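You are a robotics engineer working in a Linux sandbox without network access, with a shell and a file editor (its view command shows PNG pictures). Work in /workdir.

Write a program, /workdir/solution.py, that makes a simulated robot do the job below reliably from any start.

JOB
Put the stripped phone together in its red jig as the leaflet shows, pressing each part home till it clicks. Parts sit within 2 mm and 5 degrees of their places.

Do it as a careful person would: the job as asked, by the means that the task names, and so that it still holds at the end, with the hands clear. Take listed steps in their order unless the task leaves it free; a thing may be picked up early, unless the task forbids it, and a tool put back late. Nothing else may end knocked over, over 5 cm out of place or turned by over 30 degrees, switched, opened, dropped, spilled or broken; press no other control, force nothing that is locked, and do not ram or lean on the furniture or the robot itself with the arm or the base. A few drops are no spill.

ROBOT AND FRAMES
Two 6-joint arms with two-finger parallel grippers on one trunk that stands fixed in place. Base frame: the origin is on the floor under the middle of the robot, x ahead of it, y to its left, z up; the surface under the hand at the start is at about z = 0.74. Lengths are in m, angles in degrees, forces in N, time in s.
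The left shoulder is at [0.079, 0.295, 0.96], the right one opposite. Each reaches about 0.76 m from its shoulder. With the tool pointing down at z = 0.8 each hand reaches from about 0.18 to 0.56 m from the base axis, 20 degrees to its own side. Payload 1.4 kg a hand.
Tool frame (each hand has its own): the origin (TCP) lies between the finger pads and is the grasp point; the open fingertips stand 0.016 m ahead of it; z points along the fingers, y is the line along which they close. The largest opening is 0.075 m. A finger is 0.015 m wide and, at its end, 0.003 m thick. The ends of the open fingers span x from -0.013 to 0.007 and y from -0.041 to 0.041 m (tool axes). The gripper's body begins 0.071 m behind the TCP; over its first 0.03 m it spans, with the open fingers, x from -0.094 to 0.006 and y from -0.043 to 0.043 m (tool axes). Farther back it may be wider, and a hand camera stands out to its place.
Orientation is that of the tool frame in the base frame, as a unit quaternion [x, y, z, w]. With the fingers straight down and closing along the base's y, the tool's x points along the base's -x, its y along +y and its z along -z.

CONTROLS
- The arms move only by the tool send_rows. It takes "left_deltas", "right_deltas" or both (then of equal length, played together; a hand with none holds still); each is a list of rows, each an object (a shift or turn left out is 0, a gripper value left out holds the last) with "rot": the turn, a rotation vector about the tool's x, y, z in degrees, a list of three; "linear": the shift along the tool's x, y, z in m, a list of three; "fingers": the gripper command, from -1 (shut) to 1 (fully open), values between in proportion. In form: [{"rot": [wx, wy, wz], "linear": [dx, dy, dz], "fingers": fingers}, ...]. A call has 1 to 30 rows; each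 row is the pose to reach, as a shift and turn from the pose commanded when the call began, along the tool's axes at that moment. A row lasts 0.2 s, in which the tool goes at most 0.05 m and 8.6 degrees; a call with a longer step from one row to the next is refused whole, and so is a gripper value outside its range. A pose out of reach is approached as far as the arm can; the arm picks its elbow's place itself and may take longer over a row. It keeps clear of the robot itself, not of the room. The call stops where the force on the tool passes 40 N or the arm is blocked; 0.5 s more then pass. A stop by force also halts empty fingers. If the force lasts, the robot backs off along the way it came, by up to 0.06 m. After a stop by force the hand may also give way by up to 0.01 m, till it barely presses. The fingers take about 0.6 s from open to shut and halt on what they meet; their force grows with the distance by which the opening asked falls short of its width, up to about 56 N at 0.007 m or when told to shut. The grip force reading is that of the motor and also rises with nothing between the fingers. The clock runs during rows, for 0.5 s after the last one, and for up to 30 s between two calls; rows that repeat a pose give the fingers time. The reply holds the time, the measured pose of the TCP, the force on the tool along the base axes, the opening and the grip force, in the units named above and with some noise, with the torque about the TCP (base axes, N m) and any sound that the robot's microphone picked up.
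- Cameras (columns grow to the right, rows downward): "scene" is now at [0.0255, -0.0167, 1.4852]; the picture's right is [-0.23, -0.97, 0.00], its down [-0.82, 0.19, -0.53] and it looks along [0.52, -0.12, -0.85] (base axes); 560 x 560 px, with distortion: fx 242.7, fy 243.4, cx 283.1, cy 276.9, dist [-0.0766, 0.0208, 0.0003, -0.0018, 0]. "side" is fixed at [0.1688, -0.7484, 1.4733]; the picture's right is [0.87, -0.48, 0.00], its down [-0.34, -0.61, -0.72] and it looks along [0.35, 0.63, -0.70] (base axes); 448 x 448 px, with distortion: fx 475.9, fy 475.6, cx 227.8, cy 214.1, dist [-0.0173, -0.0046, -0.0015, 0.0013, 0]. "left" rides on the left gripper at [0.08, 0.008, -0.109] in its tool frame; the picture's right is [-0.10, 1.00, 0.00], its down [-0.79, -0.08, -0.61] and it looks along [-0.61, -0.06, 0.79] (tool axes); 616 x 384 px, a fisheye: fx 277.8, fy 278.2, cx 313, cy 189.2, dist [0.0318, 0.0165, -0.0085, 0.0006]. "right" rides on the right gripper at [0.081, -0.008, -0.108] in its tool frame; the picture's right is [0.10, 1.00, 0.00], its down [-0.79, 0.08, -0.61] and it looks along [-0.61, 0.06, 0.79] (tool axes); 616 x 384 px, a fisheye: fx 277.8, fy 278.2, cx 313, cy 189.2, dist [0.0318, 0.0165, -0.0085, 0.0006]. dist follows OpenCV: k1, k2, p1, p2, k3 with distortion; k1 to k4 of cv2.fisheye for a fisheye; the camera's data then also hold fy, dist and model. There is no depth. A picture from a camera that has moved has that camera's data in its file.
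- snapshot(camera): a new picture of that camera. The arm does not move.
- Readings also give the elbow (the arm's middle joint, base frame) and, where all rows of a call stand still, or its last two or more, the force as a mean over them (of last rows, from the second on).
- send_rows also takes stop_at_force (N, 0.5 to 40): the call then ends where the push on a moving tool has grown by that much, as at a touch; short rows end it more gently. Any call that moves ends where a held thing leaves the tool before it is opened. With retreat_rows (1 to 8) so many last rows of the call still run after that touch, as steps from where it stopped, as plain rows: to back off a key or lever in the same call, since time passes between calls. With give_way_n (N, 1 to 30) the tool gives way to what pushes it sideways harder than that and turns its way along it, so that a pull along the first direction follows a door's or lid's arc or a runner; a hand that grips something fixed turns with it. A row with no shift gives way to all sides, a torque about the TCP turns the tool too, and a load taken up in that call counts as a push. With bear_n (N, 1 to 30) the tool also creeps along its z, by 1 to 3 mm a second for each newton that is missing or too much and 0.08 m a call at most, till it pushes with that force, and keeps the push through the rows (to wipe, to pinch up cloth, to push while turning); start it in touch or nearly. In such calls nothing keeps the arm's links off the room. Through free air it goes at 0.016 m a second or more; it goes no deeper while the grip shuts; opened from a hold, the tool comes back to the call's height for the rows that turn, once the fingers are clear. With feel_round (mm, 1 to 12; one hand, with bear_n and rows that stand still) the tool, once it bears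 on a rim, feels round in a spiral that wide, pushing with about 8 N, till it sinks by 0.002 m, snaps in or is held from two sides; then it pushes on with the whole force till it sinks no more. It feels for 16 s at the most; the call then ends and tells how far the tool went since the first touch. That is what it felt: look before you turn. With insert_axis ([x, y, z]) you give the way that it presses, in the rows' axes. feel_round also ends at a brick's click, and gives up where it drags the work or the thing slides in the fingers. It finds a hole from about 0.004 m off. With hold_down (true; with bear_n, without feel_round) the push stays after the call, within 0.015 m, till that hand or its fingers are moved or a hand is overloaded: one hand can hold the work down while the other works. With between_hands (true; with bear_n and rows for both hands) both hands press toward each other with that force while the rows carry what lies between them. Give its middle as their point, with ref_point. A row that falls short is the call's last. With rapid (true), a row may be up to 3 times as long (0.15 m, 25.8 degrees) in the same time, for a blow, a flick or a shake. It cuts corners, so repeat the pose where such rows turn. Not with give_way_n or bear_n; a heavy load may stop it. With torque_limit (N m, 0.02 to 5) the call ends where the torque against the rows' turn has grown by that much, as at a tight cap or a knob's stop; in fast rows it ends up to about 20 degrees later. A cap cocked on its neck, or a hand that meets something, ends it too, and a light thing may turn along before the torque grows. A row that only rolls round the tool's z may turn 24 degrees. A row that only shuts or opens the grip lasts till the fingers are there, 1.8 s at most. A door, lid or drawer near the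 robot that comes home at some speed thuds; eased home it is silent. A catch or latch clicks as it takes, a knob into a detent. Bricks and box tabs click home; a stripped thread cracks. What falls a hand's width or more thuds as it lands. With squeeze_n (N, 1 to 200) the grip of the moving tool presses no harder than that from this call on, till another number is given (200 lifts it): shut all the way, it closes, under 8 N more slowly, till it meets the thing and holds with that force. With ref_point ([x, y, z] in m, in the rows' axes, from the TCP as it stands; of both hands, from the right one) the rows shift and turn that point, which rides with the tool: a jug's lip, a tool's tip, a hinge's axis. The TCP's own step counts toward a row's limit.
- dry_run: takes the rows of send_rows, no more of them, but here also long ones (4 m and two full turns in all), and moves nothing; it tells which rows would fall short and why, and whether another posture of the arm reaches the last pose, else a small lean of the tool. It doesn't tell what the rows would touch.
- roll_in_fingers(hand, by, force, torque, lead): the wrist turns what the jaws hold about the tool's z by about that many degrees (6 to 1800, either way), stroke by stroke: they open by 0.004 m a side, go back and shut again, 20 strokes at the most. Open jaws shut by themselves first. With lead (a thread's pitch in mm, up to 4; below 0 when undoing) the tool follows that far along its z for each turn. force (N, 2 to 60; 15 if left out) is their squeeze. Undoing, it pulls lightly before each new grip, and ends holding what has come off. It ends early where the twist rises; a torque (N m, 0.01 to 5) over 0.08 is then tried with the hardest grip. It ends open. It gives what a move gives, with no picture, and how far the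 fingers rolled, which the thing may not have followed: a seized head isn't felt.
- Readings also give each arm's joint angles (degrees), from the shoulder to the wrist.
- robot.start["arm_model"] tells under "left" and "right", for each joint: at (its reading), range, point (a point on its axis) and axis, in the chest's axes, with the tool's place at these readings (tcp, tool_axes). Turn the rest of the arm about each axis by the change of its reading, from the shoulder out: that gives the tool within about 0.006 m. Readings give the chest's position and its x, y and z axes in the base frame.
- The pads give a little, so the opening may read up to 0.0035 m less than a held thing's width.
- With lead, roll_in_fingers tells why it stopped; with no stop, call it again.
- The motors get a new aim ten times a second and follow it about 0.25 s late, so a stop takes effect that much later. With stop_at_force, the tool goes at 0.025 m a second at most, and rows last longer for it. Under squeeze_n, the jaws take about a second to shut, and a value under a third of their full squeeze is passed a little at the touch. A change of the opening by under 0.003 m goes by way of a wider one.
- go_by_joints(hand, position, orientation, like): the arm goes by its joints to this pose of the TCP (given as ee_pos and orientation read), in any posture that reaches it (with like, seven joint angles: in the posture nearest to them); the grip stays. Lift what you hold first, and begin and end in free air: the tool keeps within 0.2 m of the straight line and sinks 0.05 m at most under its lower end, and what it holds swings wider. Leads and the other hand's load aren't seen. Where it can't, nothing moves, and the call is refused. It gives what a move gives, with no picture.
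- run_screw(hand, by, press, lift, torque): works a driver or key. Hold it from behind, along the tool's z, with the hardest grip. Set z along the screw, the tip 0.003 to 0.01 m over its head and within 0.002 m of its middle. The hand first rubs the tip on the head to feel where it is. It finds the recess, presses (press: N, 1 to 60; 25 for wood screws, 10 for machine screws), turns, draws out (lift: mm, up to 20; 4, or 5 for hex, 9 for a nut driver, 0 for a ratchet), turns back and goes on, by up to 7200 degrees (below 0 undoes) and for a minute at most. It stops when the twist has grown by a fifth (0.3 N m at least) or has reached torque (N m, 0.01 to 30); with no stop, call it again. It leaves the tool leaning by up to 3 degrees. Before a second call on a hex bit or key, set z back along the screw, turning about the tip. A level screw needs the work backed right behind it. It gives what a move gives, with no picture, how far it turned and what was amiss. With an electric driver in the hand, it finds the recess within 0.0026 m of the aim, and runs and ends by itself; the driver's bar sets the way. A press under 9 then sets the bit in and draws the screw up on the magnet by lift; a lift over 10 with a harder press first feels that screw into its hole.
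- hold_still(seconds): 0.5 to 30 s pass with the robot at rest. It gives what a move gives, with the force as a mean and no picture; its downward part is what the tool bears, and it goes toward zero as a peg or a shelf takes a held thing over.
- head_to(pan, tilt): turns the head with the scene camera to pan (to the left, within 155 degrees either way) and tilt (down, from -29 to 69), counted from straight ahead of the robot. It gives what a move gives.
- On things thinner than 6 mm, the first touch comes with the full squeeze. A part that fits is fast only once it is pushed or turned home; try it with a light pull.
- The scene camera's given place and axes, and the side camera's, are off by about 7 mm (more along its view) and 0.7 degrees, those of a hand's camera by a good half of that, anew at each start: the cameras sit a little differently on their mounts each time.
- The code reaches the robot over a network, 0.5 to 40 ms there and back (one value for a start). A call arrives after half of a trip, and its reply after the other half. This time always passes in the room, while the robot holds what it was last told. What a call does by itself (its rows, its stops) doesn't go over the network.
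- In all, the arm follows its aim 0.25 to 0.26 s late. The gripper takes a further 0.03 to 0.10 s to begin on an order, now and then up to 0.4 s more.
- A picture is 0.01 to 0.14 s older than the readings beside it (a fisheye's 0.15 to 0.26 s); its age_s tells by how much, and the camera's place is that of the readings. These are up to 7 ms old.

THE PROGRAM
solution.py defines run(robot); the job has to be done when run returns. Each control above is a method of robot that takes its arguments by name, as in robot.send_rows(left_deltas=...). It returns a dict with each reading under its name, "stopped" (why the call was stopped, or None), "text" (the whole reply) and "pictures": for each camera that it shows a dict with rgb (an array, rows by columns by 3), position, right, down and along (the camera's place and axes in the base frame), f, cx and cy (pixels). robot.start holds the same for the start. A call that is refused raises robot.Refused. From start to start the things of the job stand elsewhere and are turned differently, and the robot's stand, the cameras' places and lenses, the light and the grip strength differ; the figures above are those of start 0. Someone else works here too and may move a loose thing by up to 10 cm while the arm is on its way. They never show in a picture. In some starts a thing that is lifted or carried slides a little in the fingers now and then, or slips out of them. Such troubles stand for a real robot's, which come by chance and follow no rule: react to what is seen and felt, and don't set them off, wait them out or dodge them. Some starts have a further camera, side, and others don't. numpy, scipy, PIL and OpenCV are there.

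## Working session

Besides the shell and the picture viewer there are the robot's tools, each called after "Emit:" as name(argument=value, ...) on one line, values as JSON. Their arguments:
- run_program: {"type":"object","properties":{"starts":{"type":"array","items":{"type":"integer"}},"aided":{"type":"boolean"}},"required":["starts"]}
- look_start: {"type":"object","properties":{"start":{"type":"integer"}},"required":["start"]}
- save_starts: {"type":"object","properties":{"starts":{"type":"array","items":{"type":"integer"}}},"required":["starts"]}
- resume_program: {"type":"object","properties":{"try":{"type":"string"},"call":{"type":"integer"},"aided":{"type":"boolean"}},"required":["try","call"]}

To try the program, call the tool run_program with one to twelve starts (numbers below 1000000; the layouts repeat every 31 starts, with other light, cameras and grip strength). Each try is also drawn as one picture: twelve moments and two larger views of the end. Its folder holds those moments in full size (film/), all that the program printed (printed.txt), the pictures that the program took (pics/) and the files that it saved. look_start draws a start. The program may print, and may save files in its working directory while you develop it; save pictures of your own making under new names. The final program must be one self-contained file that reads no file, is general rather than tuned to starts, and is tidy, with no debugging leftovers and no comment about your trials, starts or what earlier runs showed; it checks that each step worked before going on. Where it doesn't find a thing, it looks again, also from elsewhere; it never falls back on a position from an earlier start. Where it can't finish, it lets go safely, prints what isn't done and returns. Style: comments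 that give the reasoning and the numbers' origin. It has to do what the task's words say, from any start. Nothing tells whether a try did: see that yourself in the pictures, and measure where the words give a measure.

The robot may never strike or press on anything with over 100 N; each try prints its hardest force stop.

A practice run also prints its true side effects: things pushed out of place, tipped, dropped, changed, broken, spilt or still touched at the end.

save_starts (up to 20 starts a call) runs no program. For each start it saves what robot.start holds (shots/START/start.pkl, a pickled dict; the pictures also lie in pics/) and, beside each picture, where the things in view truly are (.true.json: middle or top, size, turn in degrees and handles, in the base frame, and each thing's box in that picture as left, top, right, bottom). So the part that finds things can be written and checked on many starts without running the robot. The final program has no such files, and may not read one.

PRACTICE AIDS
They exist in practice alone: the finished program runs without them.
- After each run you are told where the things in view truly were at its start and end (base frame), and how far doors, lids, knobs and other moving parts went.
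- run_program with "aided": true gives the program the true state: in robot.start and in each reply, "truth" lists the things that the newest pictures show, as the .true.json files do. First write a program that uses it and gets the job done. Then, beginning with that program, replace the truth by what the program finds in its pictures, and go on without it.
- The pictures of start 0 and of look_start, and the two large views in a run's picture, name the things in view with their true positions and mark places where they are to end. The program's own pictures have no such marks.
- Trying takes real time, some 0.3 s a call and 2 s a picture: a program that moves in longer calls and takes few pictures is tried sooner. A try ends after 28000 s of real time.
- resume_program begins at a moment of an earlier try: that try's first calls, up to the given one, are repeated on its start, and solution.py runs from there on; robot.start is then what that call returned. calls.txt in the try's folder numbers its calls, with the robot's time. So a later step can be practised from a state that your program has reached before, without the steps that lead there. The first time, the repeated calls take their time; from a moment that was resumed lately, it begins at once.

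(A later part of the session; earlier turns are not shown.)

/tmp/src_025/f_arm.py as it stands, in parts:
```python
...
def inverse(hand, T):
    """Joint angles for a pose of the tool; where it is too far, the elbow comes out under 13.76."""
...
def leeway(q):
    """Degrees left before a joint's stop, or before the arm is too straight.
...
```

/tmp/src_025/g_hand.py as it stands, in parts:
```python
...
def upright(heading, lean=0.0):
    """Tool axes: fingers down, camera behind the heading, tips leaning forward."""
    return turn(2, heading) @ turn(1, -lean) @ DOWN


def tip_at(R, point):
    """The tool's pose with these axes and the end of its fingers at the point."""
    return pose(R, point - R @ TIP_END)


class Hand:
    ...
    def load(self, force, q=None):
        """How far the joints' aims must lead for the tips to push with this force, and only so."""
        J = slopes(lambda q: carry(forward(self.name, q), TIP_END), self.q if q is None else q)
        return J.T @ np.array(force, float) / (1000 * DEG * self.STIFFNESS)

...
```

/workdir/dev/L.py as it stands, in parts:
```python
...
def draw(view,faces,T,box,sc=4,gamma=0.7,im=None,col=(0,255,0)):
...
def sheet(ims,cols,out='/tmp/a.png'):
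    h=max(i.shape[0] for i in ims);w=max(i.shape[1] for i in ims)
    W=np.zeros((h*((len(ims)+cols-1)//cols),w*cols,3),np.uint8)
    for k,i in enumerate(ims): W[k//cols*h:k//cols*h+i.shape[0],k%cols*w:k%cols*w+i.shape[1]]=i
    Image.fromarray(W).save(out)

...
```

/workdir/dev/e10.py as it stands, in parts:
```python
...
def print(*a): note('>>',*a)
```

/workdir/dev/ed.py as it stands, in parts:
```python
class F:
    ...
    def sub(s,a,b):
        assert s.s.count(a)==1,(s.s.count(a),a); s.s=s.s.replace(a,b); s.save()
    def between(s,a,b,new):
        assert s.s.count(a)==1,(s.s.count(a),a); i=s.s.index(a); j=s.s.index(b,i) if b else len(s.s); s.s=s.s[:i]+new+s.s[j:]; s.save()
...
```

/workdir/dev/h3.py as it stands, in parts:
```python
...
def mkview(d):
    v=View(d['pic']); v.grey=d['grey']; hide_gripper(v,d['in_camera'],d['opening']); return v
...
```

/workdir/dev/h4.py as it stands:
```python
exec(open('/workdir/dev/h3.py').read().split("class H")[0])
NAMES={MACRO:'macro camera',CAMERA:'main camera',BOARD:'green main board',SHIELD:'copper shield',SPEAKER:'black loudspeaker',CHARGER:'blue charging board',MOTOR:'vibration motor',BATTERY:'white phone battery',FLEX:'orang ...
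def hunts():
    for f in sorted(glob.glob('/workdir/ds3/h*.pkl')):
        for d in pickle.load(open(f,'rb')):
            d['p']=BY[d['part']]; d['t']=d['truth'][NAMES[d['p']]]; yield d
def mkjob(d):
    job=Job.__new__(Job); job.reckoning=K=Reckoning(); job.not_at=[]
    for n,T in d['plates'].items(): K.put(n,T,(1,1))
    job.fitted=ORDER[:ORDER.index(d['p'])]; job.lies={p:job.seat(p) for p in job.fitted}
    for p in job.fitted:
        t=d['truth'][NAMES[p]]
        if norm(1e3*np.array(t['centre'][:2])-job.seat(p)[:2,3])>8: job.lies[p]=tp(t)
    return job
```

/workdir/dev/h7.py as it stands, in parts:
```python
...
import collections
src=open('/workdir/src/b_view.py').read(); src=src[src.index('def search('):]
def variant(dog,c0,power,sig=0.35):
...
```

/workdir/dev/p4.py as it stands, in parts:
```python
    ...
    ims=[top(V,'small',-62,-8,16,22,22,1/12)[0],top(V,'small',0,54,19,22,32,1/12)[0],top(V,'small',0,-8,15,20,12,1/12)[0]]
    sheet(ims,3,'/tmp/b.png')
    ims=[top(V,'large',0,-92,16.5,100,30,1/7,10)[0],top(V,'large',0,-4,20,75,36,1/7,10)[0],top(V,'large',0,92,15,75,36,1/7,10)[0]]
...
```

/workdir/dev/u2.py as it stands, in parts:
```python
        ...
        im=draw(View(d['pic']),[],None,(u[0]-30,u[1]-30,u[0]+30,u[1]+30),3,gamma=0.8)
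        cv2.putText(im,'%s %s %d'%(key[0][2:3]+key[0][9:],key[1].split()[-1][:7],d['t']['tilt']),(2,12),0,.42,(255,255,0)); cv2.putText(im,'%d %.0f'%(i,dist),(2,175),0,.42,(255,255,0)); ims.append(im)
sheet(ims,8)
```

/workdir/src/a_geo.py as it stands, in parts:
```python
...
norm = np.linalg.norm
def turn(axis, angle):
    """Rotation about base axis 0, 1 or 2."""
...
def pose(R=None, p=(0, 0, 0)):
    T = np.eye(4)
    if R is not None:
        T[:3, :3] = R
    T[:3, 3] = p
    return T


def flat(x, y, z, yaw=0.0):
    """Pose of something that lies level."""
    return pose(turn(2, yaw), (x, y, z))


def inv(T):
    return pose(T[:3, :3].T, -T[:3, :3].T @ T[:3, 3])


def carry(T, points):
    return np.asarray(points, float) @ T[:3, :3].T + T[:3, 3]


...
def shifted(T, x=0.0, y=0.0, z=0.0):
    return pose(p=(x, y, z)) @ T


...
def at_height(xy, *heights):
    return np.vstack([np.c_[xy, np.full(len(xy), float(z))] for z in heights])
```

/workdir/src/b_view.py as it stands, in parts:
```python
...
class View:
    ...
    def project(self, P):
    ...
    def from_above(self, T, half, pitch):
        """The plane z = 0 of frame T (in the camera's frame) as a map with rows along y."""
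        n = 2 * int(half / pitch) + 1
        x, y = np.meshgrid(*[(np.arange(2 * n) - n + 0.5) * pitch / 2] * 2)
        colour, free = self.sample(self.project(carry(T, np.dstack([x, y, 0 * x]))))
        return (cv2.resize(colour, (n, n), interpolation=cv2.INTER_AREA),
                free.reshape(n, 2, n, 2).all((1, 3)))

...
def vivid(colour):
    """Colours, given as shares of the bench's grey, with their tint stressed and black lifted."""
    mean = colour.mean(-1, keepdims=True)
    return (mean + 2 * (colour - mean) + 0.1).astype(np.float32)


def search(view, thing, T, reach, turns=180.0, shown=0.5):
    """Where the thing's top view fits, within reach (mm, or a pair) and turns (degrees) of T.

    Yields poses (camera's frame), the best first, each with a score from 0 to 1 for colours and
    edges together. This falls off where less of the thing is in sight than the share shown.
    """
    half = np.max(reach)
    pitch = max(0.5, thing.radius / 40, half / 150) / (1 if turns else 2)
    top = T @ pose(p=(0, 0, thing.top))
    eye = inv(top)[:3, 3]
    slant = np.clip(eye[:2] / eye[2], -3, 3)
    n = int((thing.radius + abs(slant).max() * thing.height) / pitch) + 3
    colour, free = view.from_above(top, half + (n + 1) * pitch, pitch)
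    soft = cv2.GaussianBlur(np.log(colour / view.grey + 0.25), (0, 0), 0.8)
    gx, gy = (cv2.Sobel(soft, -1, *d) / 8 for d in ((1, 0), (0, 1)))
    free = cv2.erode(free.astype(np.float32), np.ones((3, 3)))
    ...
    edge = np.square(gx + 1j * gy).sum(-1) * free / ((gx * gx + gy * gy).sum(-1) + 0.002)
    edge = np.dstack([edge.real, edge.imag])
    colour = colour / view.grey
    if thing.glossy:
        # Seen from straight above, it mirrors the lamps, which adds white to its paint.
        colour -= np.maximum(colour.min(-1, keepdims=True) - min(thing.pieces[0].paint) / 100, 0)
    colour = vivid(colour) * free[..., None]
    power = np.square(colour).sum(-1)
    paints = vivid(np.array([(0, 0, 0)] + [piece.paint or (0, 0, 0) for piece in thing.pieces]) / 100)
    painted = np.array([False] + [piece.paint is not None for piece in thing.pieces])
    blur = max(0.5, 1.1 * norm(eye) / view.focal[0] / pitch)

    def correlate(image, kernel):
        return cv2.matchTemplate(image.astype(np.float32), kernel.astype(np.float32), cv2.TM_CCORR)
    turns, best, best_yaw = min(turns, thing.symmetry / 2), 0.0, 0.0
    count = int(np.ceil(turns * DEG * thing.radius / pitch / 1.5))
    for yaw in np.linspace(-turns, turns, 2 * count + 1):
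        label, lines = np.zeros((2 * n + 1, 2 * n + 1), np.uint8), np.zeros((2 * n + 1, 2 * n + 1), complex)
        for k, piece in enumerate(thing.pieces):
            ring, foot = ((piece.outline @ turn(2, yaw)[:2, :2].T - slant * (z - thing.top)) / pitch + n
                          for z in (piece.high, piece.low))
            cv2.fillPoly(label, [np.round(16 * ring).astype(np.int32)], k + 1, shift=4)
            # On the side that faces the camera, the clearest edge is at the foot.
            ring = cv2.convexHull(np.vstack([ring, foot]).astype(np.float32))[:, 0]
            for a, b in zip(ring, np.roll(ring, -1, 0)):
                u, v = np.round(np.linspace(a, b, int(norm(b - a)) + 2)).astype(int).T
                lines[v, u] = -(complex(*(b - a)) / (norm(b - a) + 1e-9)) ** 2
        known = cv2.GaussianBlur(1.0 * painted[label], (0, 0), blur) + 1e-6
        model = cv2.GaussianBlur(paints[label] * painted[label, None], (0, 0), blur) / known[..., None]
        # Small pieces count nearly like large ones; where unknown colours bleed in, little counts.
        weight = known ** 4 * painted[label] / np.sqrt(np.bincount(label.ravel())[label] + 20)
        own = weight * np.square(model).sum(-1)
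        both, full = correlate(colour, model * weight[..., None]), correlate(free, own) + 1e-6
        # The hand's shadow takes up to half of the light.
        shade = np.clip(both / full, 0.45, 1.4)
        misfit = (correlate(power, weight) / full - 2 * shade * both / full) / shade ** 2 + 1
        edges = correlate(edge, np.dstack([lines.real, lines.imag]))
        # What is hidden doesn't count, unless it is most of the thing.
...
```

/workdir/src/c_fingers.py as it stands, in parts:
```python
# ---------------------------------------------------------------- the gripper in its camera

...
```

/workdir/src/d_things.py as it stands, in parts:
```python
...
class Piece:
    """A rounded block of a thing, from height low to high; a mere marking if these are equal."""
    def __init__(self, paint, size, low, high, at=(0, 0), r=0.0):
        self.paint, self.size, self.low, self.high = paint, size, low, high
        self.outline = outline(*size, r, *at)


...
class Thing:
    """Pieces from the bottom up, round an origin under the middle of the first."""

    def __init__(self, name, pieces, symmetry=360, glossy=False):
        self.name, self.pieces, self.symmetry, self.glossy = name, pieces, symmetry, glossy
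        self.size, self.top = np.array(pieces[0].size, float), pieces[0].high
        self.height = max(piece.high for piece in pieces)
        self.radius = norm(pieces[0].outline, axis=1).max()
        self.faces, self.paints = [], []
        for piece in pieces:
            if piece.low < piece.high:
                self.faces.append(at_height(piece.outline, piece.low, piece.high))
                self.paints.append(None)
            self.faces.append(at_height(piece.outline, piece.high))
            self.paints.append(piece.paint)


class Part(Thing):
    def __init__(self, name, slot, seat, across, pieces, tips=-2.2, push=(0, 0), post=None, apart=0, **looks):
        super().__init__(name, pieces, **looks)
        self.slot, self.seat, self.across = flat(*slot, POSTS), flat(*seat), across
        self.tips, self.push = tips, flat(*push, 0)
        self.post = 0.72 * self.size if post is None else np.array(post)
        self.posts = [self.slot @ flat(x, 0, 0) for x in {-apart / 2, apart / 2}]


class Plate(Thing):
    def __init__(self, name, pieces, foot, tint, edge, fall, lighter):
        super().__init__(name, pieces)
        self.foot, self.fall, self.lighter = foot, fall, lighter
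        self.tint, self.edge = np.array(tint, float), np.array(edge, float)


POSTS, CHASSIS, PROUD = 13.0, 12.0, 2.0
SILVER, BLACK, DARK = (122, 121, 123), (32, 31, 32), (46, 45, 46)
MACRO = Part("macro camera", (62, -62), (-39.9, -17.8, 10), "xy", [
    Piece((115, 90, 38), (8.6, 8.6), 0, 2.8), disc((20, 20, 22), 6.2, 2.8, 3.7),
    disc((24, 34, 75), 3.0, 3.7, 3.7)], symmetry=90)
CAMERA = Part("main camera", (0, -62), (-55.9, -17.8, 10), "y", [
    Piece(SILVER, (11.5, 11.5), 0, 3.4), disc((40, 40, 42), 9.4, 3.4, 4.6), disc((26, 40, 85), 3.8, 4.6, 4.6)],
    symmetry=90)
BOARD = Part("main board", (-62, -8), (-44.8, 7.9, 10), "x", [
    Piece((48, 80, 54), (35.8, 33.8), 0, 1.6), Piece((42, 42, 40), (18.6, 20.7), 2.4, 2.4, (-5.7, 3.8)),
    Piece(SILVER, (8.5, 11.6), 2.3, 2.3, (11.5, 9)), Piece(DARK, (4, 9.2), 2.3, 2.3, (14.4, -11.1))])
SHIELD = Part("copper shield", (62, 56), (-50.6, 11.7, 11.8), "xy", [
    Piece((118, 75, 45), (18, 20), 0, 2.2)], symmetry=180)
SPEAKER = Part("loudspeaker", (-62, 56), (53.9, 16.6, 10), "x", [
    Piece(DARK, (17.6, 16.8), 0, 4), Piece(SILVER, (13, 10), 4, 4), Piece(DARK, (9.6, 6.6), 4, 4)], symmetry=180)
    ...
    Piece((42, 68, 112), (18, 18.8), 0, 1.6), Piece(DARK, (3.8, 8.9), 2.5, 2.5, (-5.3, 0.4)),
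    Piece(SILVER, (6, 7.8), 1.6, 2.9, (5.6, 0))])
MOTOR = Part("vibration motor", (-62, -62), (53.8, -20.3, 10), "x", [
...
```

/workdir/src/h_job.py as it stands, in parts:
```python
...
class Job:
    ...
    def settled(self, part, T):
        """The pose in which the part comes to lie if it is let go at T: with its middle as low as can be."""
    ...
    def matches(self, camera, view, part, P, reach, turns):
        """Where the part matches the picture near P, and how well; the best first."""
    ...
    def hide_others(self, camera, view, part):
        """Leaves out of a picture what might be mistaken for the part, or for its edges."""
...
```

View /tmp/a.png

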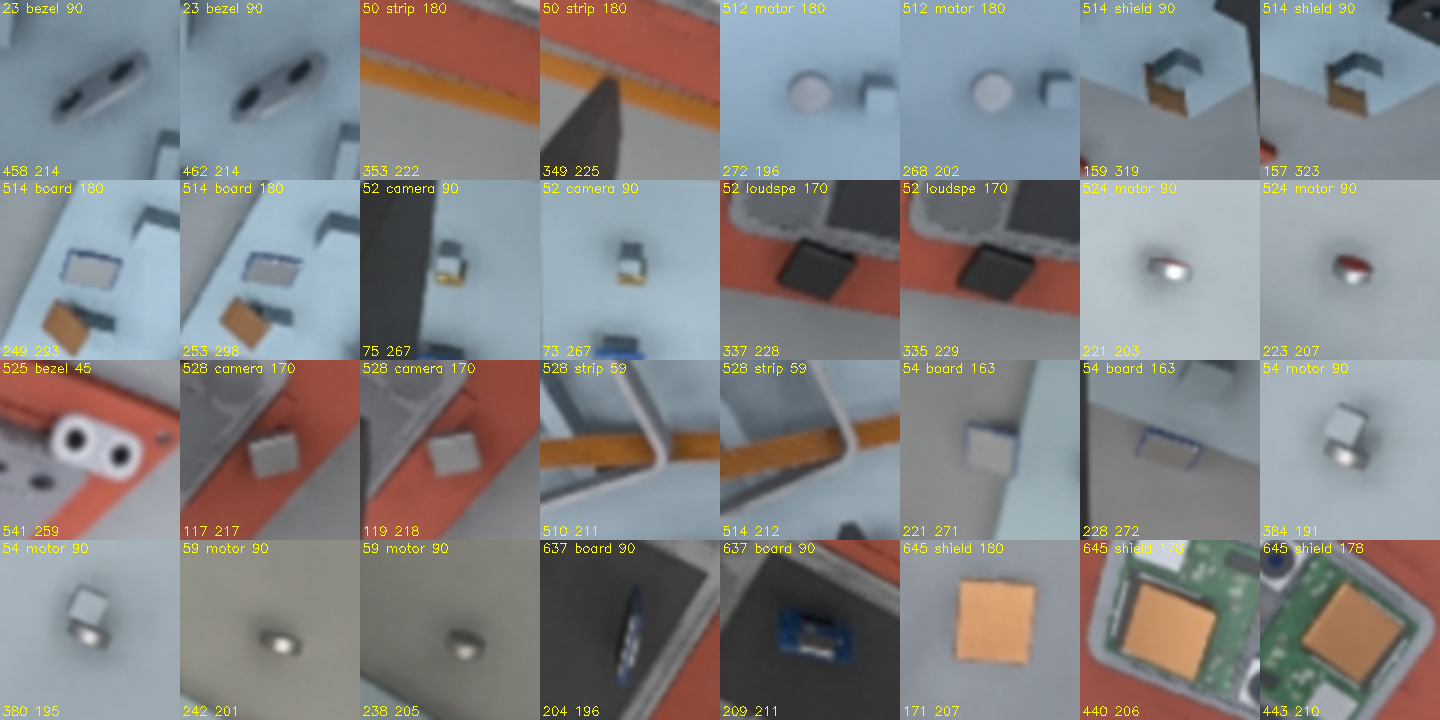

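```bash
cd /workdir; export OMP_NUM_THREADS=1 OPENBLAS_NUM_THREADS=1; cp -r src /tmp/src_026; cat > dev/u3.py <<'E'
exec(open('/workdir/dev/L.py').read())
for lean,z in ((-40,0),(58,30),(65,40),(44,0),(-52,28)):
    print('lean',lean)
    for x,y in ((310,-200),(340,-200),(370,-200),(310,-75),(340,-75),(370,-75),(340,25)):
        print(x,y,' '.join('%4.0f'%max(-99,min(leeway(inverse('right',tip_at(upright(h,lean),np.array([x,y,740+z+dz])))) for dz in (0,40))) for h in range(-150,181,15)))
print(' '*7,' '.join('%4d'%h for h in range(-150,181,15)))
E
python3 dev/u3.py; cat dev/body.py | head -30
```

```text
lean -40
310 -200  -99  -99  -99  -99    4   16   29   22   13    7    2    0    0    3    7   14   23   27  -99  -99  -99  -99  -99
340 -200  -99  -99  -99   -3   11   24   28   17    7    0  -99  -99  -99   -3    3   11   21   33   19  -99  -99  -99  -99
370 -200  -99  -99  -99    4   18   33   23   11    0  -99  -99  -99  -99  -99   -3    6   18   32   24    9  -99  -99  -99
310 -75  -99  -99  -99  -99   -3   12   27   30   16    4  -99  -99  -99  -99  -99  -99   -2    9  -99  -99  -99  -99  -99
340 -75  -99  -99  -99  -99    5   20   36   24    9  -99  -99  -99  -99  -99  -99  -99  -99    7   22  -99  -99  -99  -99
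370 -75  -99  -99  -99  -99    7   27   35   18    1  -99  -99  -99  -99  -99  -99  -99  -99    4   21   39  -99  -99  -99
340 25  -99  -99  -99  -99  -99    6   26   27    5  -99  -99  -99  -99  -99  -99  -99  -99  -99  -99  -99  -99  -99  -99
lean 58
310 -200  -99  -99  -99  -99  -99  -99  -99  -99  -99  -99  -99  -99  -99  -99  -99  -99    3  -99  -99  -99  -99  -99  -99
340 -200  -99  -99  -99  -99  -99  -99   -3    4  -99  -99  -99  -99  -99  -99  -99  -99   11  -99  -99  -99  -99  -99  -99
370 -200  -99  -99  -99  -99  -99  -99    4    8  -99  -99  -99  -99  -99  -99  -99    1   13  -99  -99  -99  -99  -99  -99
310 -75  -99  -99  -99  -99  -99  -99  -99  -99  -99  -99  -99  -99  -99  -99  -99  -99  -99   10    5  -99  -99  -99  -99
340 -75  -99  -99  -99  -99  -99  -99  -99   -2  -99  -99  -99  -99  -99  -99  -99  -99    2   18    2  -99  -99  -99  -99
370 -75  -99  -99  -99  -99  -99  -99  -99    5   24  -99  -99  -99  -99  -99  -99   -3   10   26   -0  -99  -99  -99  -99
340 25  -99  -99  -99  -99  -99  -99  -99  -99  -99  -99  -99  -99  -99  -99   -3    1    9   23   26    0  -99  -99  -99
lean 65
310 -200  -99  -99  -99  -99  -99  -99  -99  -99  -99  -99  -99  -99  -99  -99  -99  -99    0  -99  -99  -99  -99  -99  -99
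340 -200  -99  -99  -99  -99  -99  -99  -99  -99  -99  -99  -99  -99  -99  -99  -99  -99    3  -99  -99  -99  -99  -99  -99
370 -200  -99  -99  -99  -99  -99  -99  -99    9  -99  -99  -99  -99  -99  -99  -99    1    5  -99  -99  -99  -99  -99  -99
310 -75  -99  -99  -99  -99  -99  -99  -99  -99  -99  -99  -99  -99  -99  -99  -99  -99  -99   11  -99  -99  -99  -99  -99
340 -75  -99  -99  -99  -99  -99  -99  -99  -99  -99  -99  -99  -99  -99  -99  -99  -99    0   19  -99  -99  -99  -99  -99
370 -75  -99  -99  -99  -99  -99  -99  -99  -99  -99  -99  -99  -99  -99  -99  -99  -99    8   19  -99  -99  -99  -99  -99
340 25  -99  -99  -99  -99  -99  -99  -99  -99  -99  -99  -99  -99  -99  -99  -99   -3    6   20   19  -99  -99  -99  -99
lean 44
310 -200  -99  -99  -99  -99  -99  -99    8  -99  -99  -99  -99  -99  -99  -99  -99  -99   -1    6  -99  -99  -99  -99  -99
340 -200  -99  -99  -99  -99  -99  -99   13    2  -99  -99  -99  -99  -99  -99  -99  -99    6    6  -99  -99  -99  -99  -99
370 -200  -99  -99  -99  -99  -99   -1   18    7   -3  -99  -99  -99  -99  -99  -99    3   14    6  -99  -99  -99  -99  -99
310 -75  -99  -99  -99  -99  -99  -99  -99  -99  -99  -99  -99  -99  -99  -99  -99  -99   -0   10   18   -1  -99  -99  -99
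340 -75  -99  -99  -99  -99  -99  -99  -99   12   20  -99  -99  -99  -99  -99  -99   -1    7   18   15   -3  -99  -99  -99
370 -75  -99  -99  -99  -99  -99  -99   -2   17   24   13    4   -1   -4   -3   -0    6   15   26   13  -99  -99  -99  -99
340 25  -99  -99  -99  -99  -99  -99  -99    2   21  -99  -99  -99   10    8    8   12   18   28   33   13  -99  -99  -99
lean -52
310 -200  -99  -99  -99  -99    8   23   18    7   -3  -99  -99  -99  -99  -99  -99   -2    8   20  -99  -99  -99  -99  -99
340 -200  -99  -99  -99   -2   15   29   13    1  -99  -99  -99  -99  -99  -99  -99  -99    5   19   25  -99  -99  -99  -99
370 -200  -99  -99  -99    5   22   25    8  -99  -99  -99  -99  -99  -99  -99  -99  -99    2   18   29   11  -99  -99  -99
310 -75  -99  -99  -99  -99  -99   14   32   17    0  -99  -99  -99  -99  -99  -99  -99  -99  -99  -99  -99  -99  -99  -99
340 -75  -99  -99  -99  -99    4   22   31   10  -99  -99  -99  -99  -99  -99  -99  -99  -99  -99    7  -99  -99  -99  -99
370 -75  -99  -99  -99  -99    8   31   24    2  -99  -99  -99  -99  -99  -99  -99  -99  -99  -99    6   29  -99  -99  -99
340 25  -99  -99  -99  -99  -99    6   31   15  -99  -99  -99  -99  -99  -99  -99  -99  -99  -99  -99  -99  -99  -99  -99
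        -150 -135 -120 -105  -90  -75  -60  -45  -30  -15    0   15   30   45   60   75   90  105  120  135  150  165  180
exec(open('/workdir/dev/L.py').read())
D=pickle.load(open('runs/024_start14/dry.pkl','rb'))
for h,y,hd,lean,poses,text in D:
    if h!='right': continue
    m=re.search(r'row ([\d, ]+) \((.*?);',text)
    if not m: continue
    rows=[int(x) for x in m.group(1).split(',')]
    # first row of the last unbroken run
    k=rows[0]
    T=poses[k-1]; q=inverse(h,T)
    w=T[:3,3]-T[:3,:3]@WRIST_TO_TCP
    sl=(q[1]+q[2]+q[3])*DEG; p=w-turn(2,q[0])@(WRIST*np.sin(sl),0,WRIST*np.cos(sl))
    cam=carry(T,(80,0,-109)); b=carry(T,(-94,0,-90))
    if 'body' in m.group(2): print(y,hd,lean,'x',400-10*(k-1),m.group(2)[7:40],'q',q.round(),'w',w.round(),round(norm(w[:2])),'p',p.round(),round(norm(p[:2])),'cam',round(norm(cam[:2])),round(norm(b[:2])),round(leeway(q),0))
import collections
print(collections.Counter(re.sub(r'[\d.]+','',re.search(r'\((.*?);',t[5]).group(1)) for t in D if '(' in t[5]))
```

View /workdir/runs/026_start45/film.png

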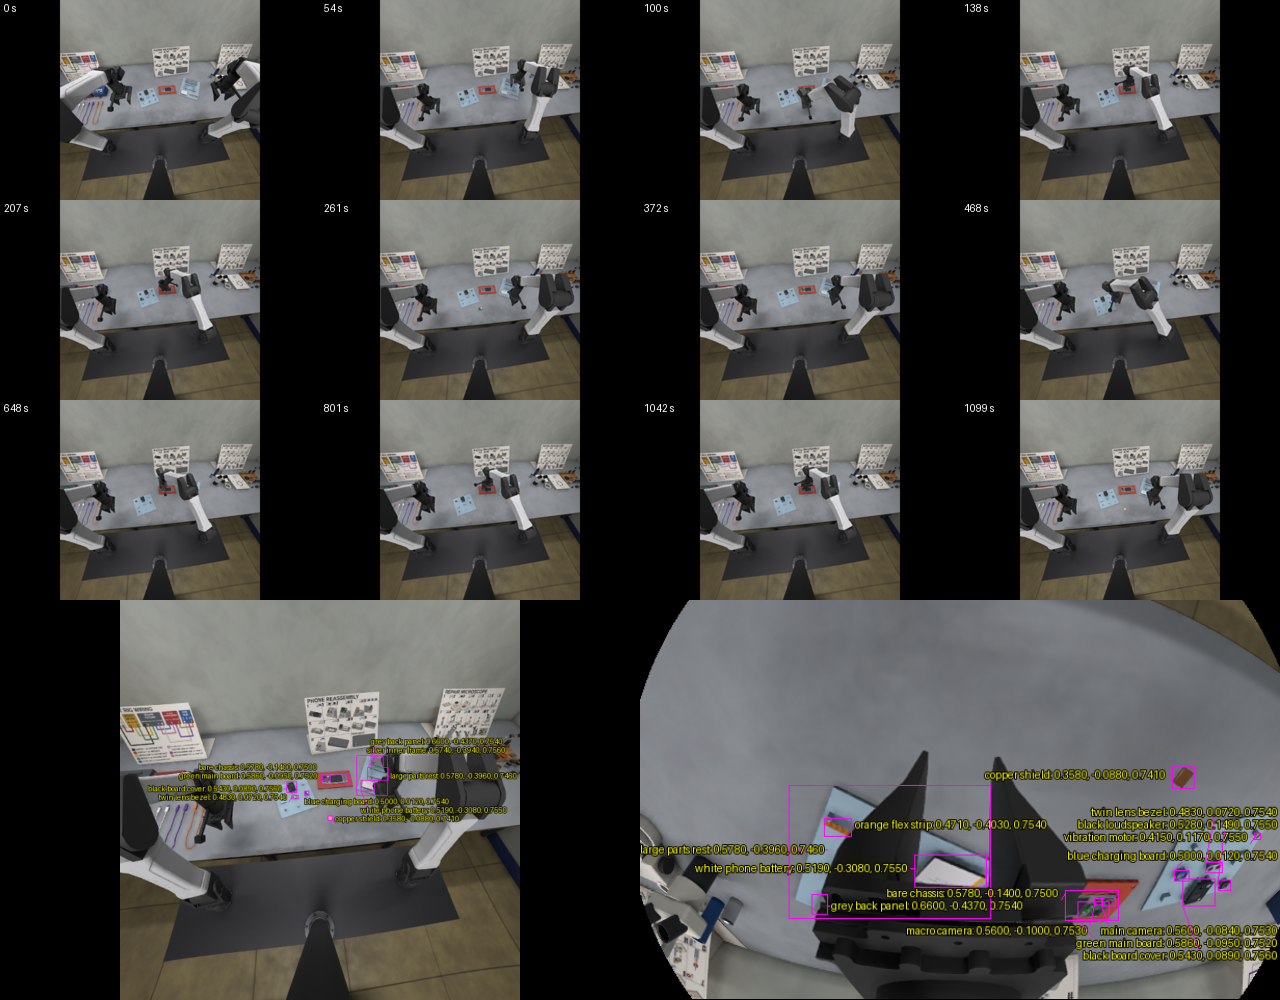

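```bash
cd /workdir; export OMP_NUM_THREADS=1 OPENBLAS_NUM_THREADS=1; cat dev/ed.py; python3 - <<'E'
exec(open('/workdir/dev/ed.py').read())
f=F('b_view.py')
f.between('''    paints = vivid(np.array([(0, 0, 0)] + [piece.paint''','''    blur = max(0.5, 1.1''','')
f.between('''        label, lines = np.zeros((2 * n''','''            for a, b in zip(ring, np.roll''','''        label, lines = np.zeros((2 * n + 1, 2 * n + 1), np.uint8), np.zeros((2 * n + 1, 2 * n + 1), complex)
        A = flat(0, 0, -thing.top, yaw) @ thing.attitude
        pieces = thing.pieces if A[:3, 2] @ eye > 0 else thing.back
        paints = vivid(np.array([(0, 0, 0)] + [piece.paint or (0, 0, 0) for piece in pieces]) / 100)
        painted = np.array([False] + [piece.paint is not None for piece in pieces])
        for k, piece in enumerate(pieces):
            body = carry(A, at_height(piece.outline, piece.high, piece.low))
            body = ((body[:, :2] - slant * body[:, 2:]) / pitch + n).astype(np.float32)
            # On the side that faces the camera, the clearest edge is at the foot.
            ring = cv2.convexHull(body)[:, 0]
            face = ring if thing.on_edge else body[:len(piece.outline)]
            cv2.fillPoly(label, [np.round(16 * face).astype(np.int32)], k + 1, shift=4)
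''')
f.sub('''# ---------------------------------------------------------------- the gripper in its camera''','''XX''') if 0 else None
f=F('d_things.py')
f.sub('''        self.paint, self.size, self.low, self.high = paint, size, low, high
''','''        self.paint, self.size, self.low, self.high, self.r = paint, size, low, high, r
''')
f.sub('''    """Pieces from the bottom up, round an origin under the middle of the first."""
''','''    """Pieces from the bottom up, round an origin under the middle of the first."""
    attitude, upset, on_edge = np.eye(4), False, False
''')
f.sub('''            self.paints.append(piece.paint)

''','''            self.paints.append(piece.paint)

    def __eq__(self, other):
        """A thing stays the same however it lies."""
        return self.name == other.name

    def __hash__(self):
        return hash(self.name)

''')
f.between('''class Part(Thing):''','''class Plate(Thing)''','''class Part(Thing):
    def __init__(self, name, slot, seat, across, pieces, back=(), tips=-2.2, push=(0, 0), post=None, apart=0,
                 **looks):
        super().__init__(name, pieces, **looks)
        base = pieces[0]
        self.back = [Piece(base.paint, base.size, base.high, base.low, r=base.r), *back]
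        self.slot, self.seat, self.across = flat(*slot, POSTS), flat(*seat), across
        self.tips, self.push = tips, flat(*push, 0)
        self.post = 0.72 * self.size if post is None else np.array(post)
        self.posts = [self.slot @ flat(x, 0, 0) for x in {-apart / 2, apart / 2}]
        self.right_way_up, self.on_back = self, Upset(self, 180, 0)
        self.on_edges = [Upset(self, 90, spin) for spin in range(0, max(self.symmetry, 1), 90)]
        self.on_edges = [shape for shape in self.on_edges if shape.top < min(2 * shape.size[0], 60)]


class Upset(Thing):
    """A part that has fallen on its back (tipped by 180 degrees about x) or on one of its edges (by 90)."""

    def __init__(self, part, tipped, spin):
        vars(self).update(vars(part))
        turned = pose(turn(0, tipped) @ turn(2, spin))
        corners = carry(turned, at_height(part.pieces[0].outline, 0, part.height))
        self.right_way_up, self.upset, self.on_edge = part, True, tipped == 90
        self.attitude = shifted(turned, *-corners.mean(0)[:2], -corners[:, 2].min())
        self.size, self.top = np.ptp(corners, axis=0)[:2], np.ptp(corners[:, 2])
        self.height, self.faces = self.top, [carry(self.attitude, face) for face in part.faces]
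        self.symmetry = 360 if self.on_edge else min(part.symmetry, 180)


''')
f.sub('''Piece(DARK, (4, 9.2), 2.3, 2.3, (14.4, -11.1))])''','''Piece(DARK, (4, 9.2), 2.3, 2.3, (14.4, -11.1))],
    back=[Piece(GREY, (33, 31), 0, 0)])''')
f.sub('''    Piece(SILVER, (6, 7.8), 1.6, 2.9, (5.6, 0))])''','''    Piece(SILVER, (6, 7.8), 1.6, 2.9, (5.6, 0))], back=[Piece(GREY, (15.6, 16.4), 0, 0)])''')
f.sub('SILVER, BLACK, DARK = (122, 121, 123), ','SILVER, GREY, BLACK, DARK = (122, 121, 123), (102, 100, 101), ')
E
cat >> src/b_view.py <<'E'
def strays(view, T, reach, radius):
    """Poses, within reach of T in its plane, at which something small stands out from plain ground."""
    pitch = max(1.0, radius / 10)
    colour, free = view.from_above(T, reach, pitch)
    ground = cv2.medianBlur(colour.astype(np.uint8), 2 * int(2 * radius / pitch) + 1)
    # Soft shadows differ from the ground by less than 15 per cent.
    odd = np.clip(abs(np.log((colour + 15) / (ground + 15.0))).max(-1) - 0.1, 0, 0.3) * free
    odd = cv2.GaussianBlur(odd, (0, 0), 0.4 * radius / pitch) - cv2.GaussianBlur(odd, (0, 0), 1.2 * radius / pitch)
    xy = (np.indices(odd.shape)[::-1].reshape(2, -1).T - len(odd) // 2) * pitch
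    odd = odd.ravel()
    while odd.max() > 0:
        k = odd.argmax()
        yield T @ flat(*xy[k], 0)
        odd[norm(xy - xy[k], axis=1) < radius + 3] = 0


E
tail -32 src/b_view.py | head -16
cat > dev/u4.py <<'E'
exec(open('/workdir/dev/h4.py').read())
seen=pickle.load(open('/workdir/ds3/upset.pk','rb')) if 0 else None
def cases(lo=40,hi=181,n=7):
    cnt={}
    for d in hunts():
        t=d['t']
        if not lo<=t['tilt']<hi: continue
        key=(d['run'],d['part'],round(t['tilt']/30),tuple(np.round(np.array(t['centre'][:2])*50)))
        cnt[key]=cnt.get(key,0)+1
        if cnt[key]>n: continue
        v=mkview(d); c=1e3*np.array(t['centre']); e=carry(inv(d['camera']),c); u=v.project(e).round().astype(int)
        if 10<u[0]<606 and 10<u[1]<374 and v.free[u[1],u[0]] and norm(e)<300: yield d,v,c,norm(e)
if __name__=='__main__':
  for d,v,c,dist in cases():
    p=d['p']; job=mkjob(d); cam=d['camera']; job.hide_others(cam,v,p); t0=time.time()
    S=[cam@T for T in islice(strays(v,inv(cam)@flat(c[0]+20,c[1]-15,746),130,p.radius),12)]
    dd=[norm(T[:2,3]-c[:2]) for T in S]; k=next((k for k,x in enumerate(dd) if x<p.radius+4),None)
    res=[]
    for T in S[:4]+[flat(*c[:2],746)]:
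        r=[(sc,sh,P) for sh in [p,p.on_back]+p.on_edges for P,sc in [next(job.matches(cam,v,sh,job.settled(sh,T),10,180))]]
        res.append(r)
    def nm(sh): return 'E' if sh.on_edge else 'B' if sh.upset else 'U'
    print(d['run'][2:3]+d['run'][9:],p.name[-7:],d['t']['tilt'],d['i'],int(dist),'rank',k,k is not None and round(dd[k]),'| true',' '.join('%s%.2f'%(nm(sh),sc) for sc,sh,P in res[-1]),'err %.1f'%norm(max(res[-1],key=lambda r:r[0])[2][:2,3]-c[:2]),
      '| false',' '.join('%s%.2f'%(nm(b[1]),b[0]) for r,x in zip(res[:-1],dd) if x>p.radius+8 for b in [max(r,key=lambda r:r[0])]),'%.0fs'%(time.time()-t0),flush=True)
E
python3 dev/u4.py
```

```text
class F:
    def __init__(s,name): s.f='/workdir/src/'+name; s.s=open(s.f).read()
    def sub(s,a,b):
        assert s.s.count(a)==1,(s.s.count(a),a); s.s=s.s.replace(a,b); s.save()
    def between(s,a,b,new):
        assert s.s.count(a)==1,(s.s.count(a),a); i=s.s.index(a); j=s.s.index(b,i) if b else len(s.s); s.s=s.s[:i]+new+s.s[j:]; s.save()
    def save(s): open(s.f,'w').write(s.s)
        shade = np.clip(both / full, 0.45, 1.4)
        misfit = (correlate(power, weight) / full - 2 * shade * both / full) / shade ** 2 + 1
        edges = correlate(edge, np.dstack([lines.real, lines.imag]))
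        # What is hidden doesn't count, unless it is most of the thing.
        edges = edges / np.maximum(correlate(free, abs(lines)), 0.8 * shown * abs(lines).sum())
        score = (np.exp(-0.5 * np.maximum(misfit, 0) / 0.35 ** 2) * np.maximum(edges, 0)
                 * np.minimum(full / (shown * own.sum()), 1))
        best, best_yaw = np.maximum(score, best), np.where(score > best, yaw, best_yaw)
    xy = (np.indices(best.shape)[::-1].reshape(2, -1).T - len(best) // 2) * pitch
    best = best.ravel() * (abs(xy) <= reach).all(1)
    while True:
        k = best.argmax()
        yield T @ flat(*xy[k], 0, best_yaw.flat[k]) if best[k] else T, float(best[k])
        best[norm(xy - xy[k], axis=1) < 0.7 * thing.radius + 3] = 0


23 s bezel 90 447 239 rank 0 5 | true U0.53 B0.47 E0.61 err 2.1 | false E0.38 B0.35 B0.28 40s
23 s bezel 90 458 213 rank 0 2 | true U0.23 B0.27 E0.53 err 1.6 | false B0.25 B0.36 E0.18 36s
23 s bezel 90 460 224 rank 0 4 | true U0.29 B0.27 E0.58 err 1.5 | false B0.39 B0.17 B0.36 37s
23 s bezel 90 462 214 rank 0 2 | true U0.22 B0.24 E0.51 err 1.1 | false B0.39 E0.40 E0.24 36s
23 s bezel 90 464 258 rank 11 5 | true U0.07 B0.26 E0.50 err 1.4 | false B0.27 B0.26 E0.15 E0.25 38s
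23 s bezel 90 466 227 rank 0 5 | true U0.57 B0.51 E0.56 err 6.3 | false B0.34 B0.48 B0.37 40s
23 s bezel 90 468 276 rank 3 4 | true U0.08 B0.24 E0.49 err 1.5 | false B0.30 B0.25 B0.29 38s
50 x strip 180 349 225 rank 2 28 | true U0.48 B0.59 E0.50 err 5.3 | false E0.04 B0.04 E0.02 32s
50 x strip 180 353 221 rank 4 31 | true U0.57 B0.79 E0.48 err 7.8 | false E0.07 E0.04 E0.02 E0.00 33s
50 x strip 180 355 264 rank 6 38 | true U0.42 B0.60 E0.11 err 7.3 | false E0.04 B0.01 E0.03 E0.38 34s
512 n motor 180 268 202 rank 3 2 | true U0.09 B0.58 E0.56 err 0.0 | false B0.34 E0.57 E0.43 5s
512 n motor 180 270 218 rank 6 4 | true U0.08 B0.50 E0.51 err 1.0 | false E0.24 E0.34 E0.33 E0.25 5s
512 n motor 180 272 195 rank 9 4 | true U0.07 B0.48 E0.46 err 0.7 | false E0.20 E0.34 B0.30 E0.01 5s
512 n motor 180 274 222 rank 6 0 | true U0.08 B0.48 E0.51 err 1.4 | false E0.17 E0.34 E0.15 E0.45 5s
512 n motor 180 280 247 rank 3 4 | true U0.05 B0.40 E0.38 err 1.1 | false E0.05 E0.20 E0.15 5s
514 g board 180 249 293 rank 8 9 | true U0.16 B0.49 E0.40 E0.37 E0.40 E0.37 err 1.8 | false E0.47 E0.56 U0.15 B0.01 110s
Still running in the background as job /tmp/bash_jobs.1000/566232f84e99 (pid 10190).
```

```bash
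cd /workdir; export OMP_NUM_THREADS=1 OPENBLAS_NUM_THREADS=1; kill -- -$(cat /tmp/bash_jobs.1000/566232f84e99/pid); python3 - <<'E'
exec(open('/workdir/dev/ed.py').read())
f=F('b_view.py')
f.sub("max(0.5, thing.radius / 40, half / 150)","max(0.5, thing.radius / (12 if thing.upset else 40), half / 150)")
E
cat > dev/u5.py <<'E'
__name__='x'; exec(open('/workdir/dev/u4.py').read())
ims=[]; done=set()
for d,v,c,dist in cases():
    p=d['p']; key=(d['run'],p.name)
    if key in done: continue
    done.add(key); job=mkjob(d); cam=d['camera']; job.hide_others(cam,v,p)
    im=draw(v,[],None,(0,0,616,384),1,gamma=0.8); im[v.free<.5]=(im[v.free<.5]*0.7+(60,0,0)).clip(0,255)
    for k,T in enumerate(islice(strays(v,inv(cam)@flat(c[0]+20,c[1]-15,746),130,p.radius),6)):
        u=v.project(T[:3,3]).round().astype(int); cv2.circle(im,tuple(u.tolist()),12,(0,255,0),1); cv2.putText(im,str(k),(int(u[0])+12,int(u[1])),0,.5,(0,255,0))
    cv2.circle(im,tuple(v.project(carry(inv(cam),c)).round().astype(int).tolist()),16,(0,0,255),1)
    cv2.putText(im,'%s %s %d'%(d['run'],p.name,d['i']),(5,20),0,.6,(255,255,0)); ims.append(im)
sheet(ims[:9],3); sheet(ims[9:],3,'/tmp/b.png')
E
python3 dev/u5.py
```

```text
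(no output)
```

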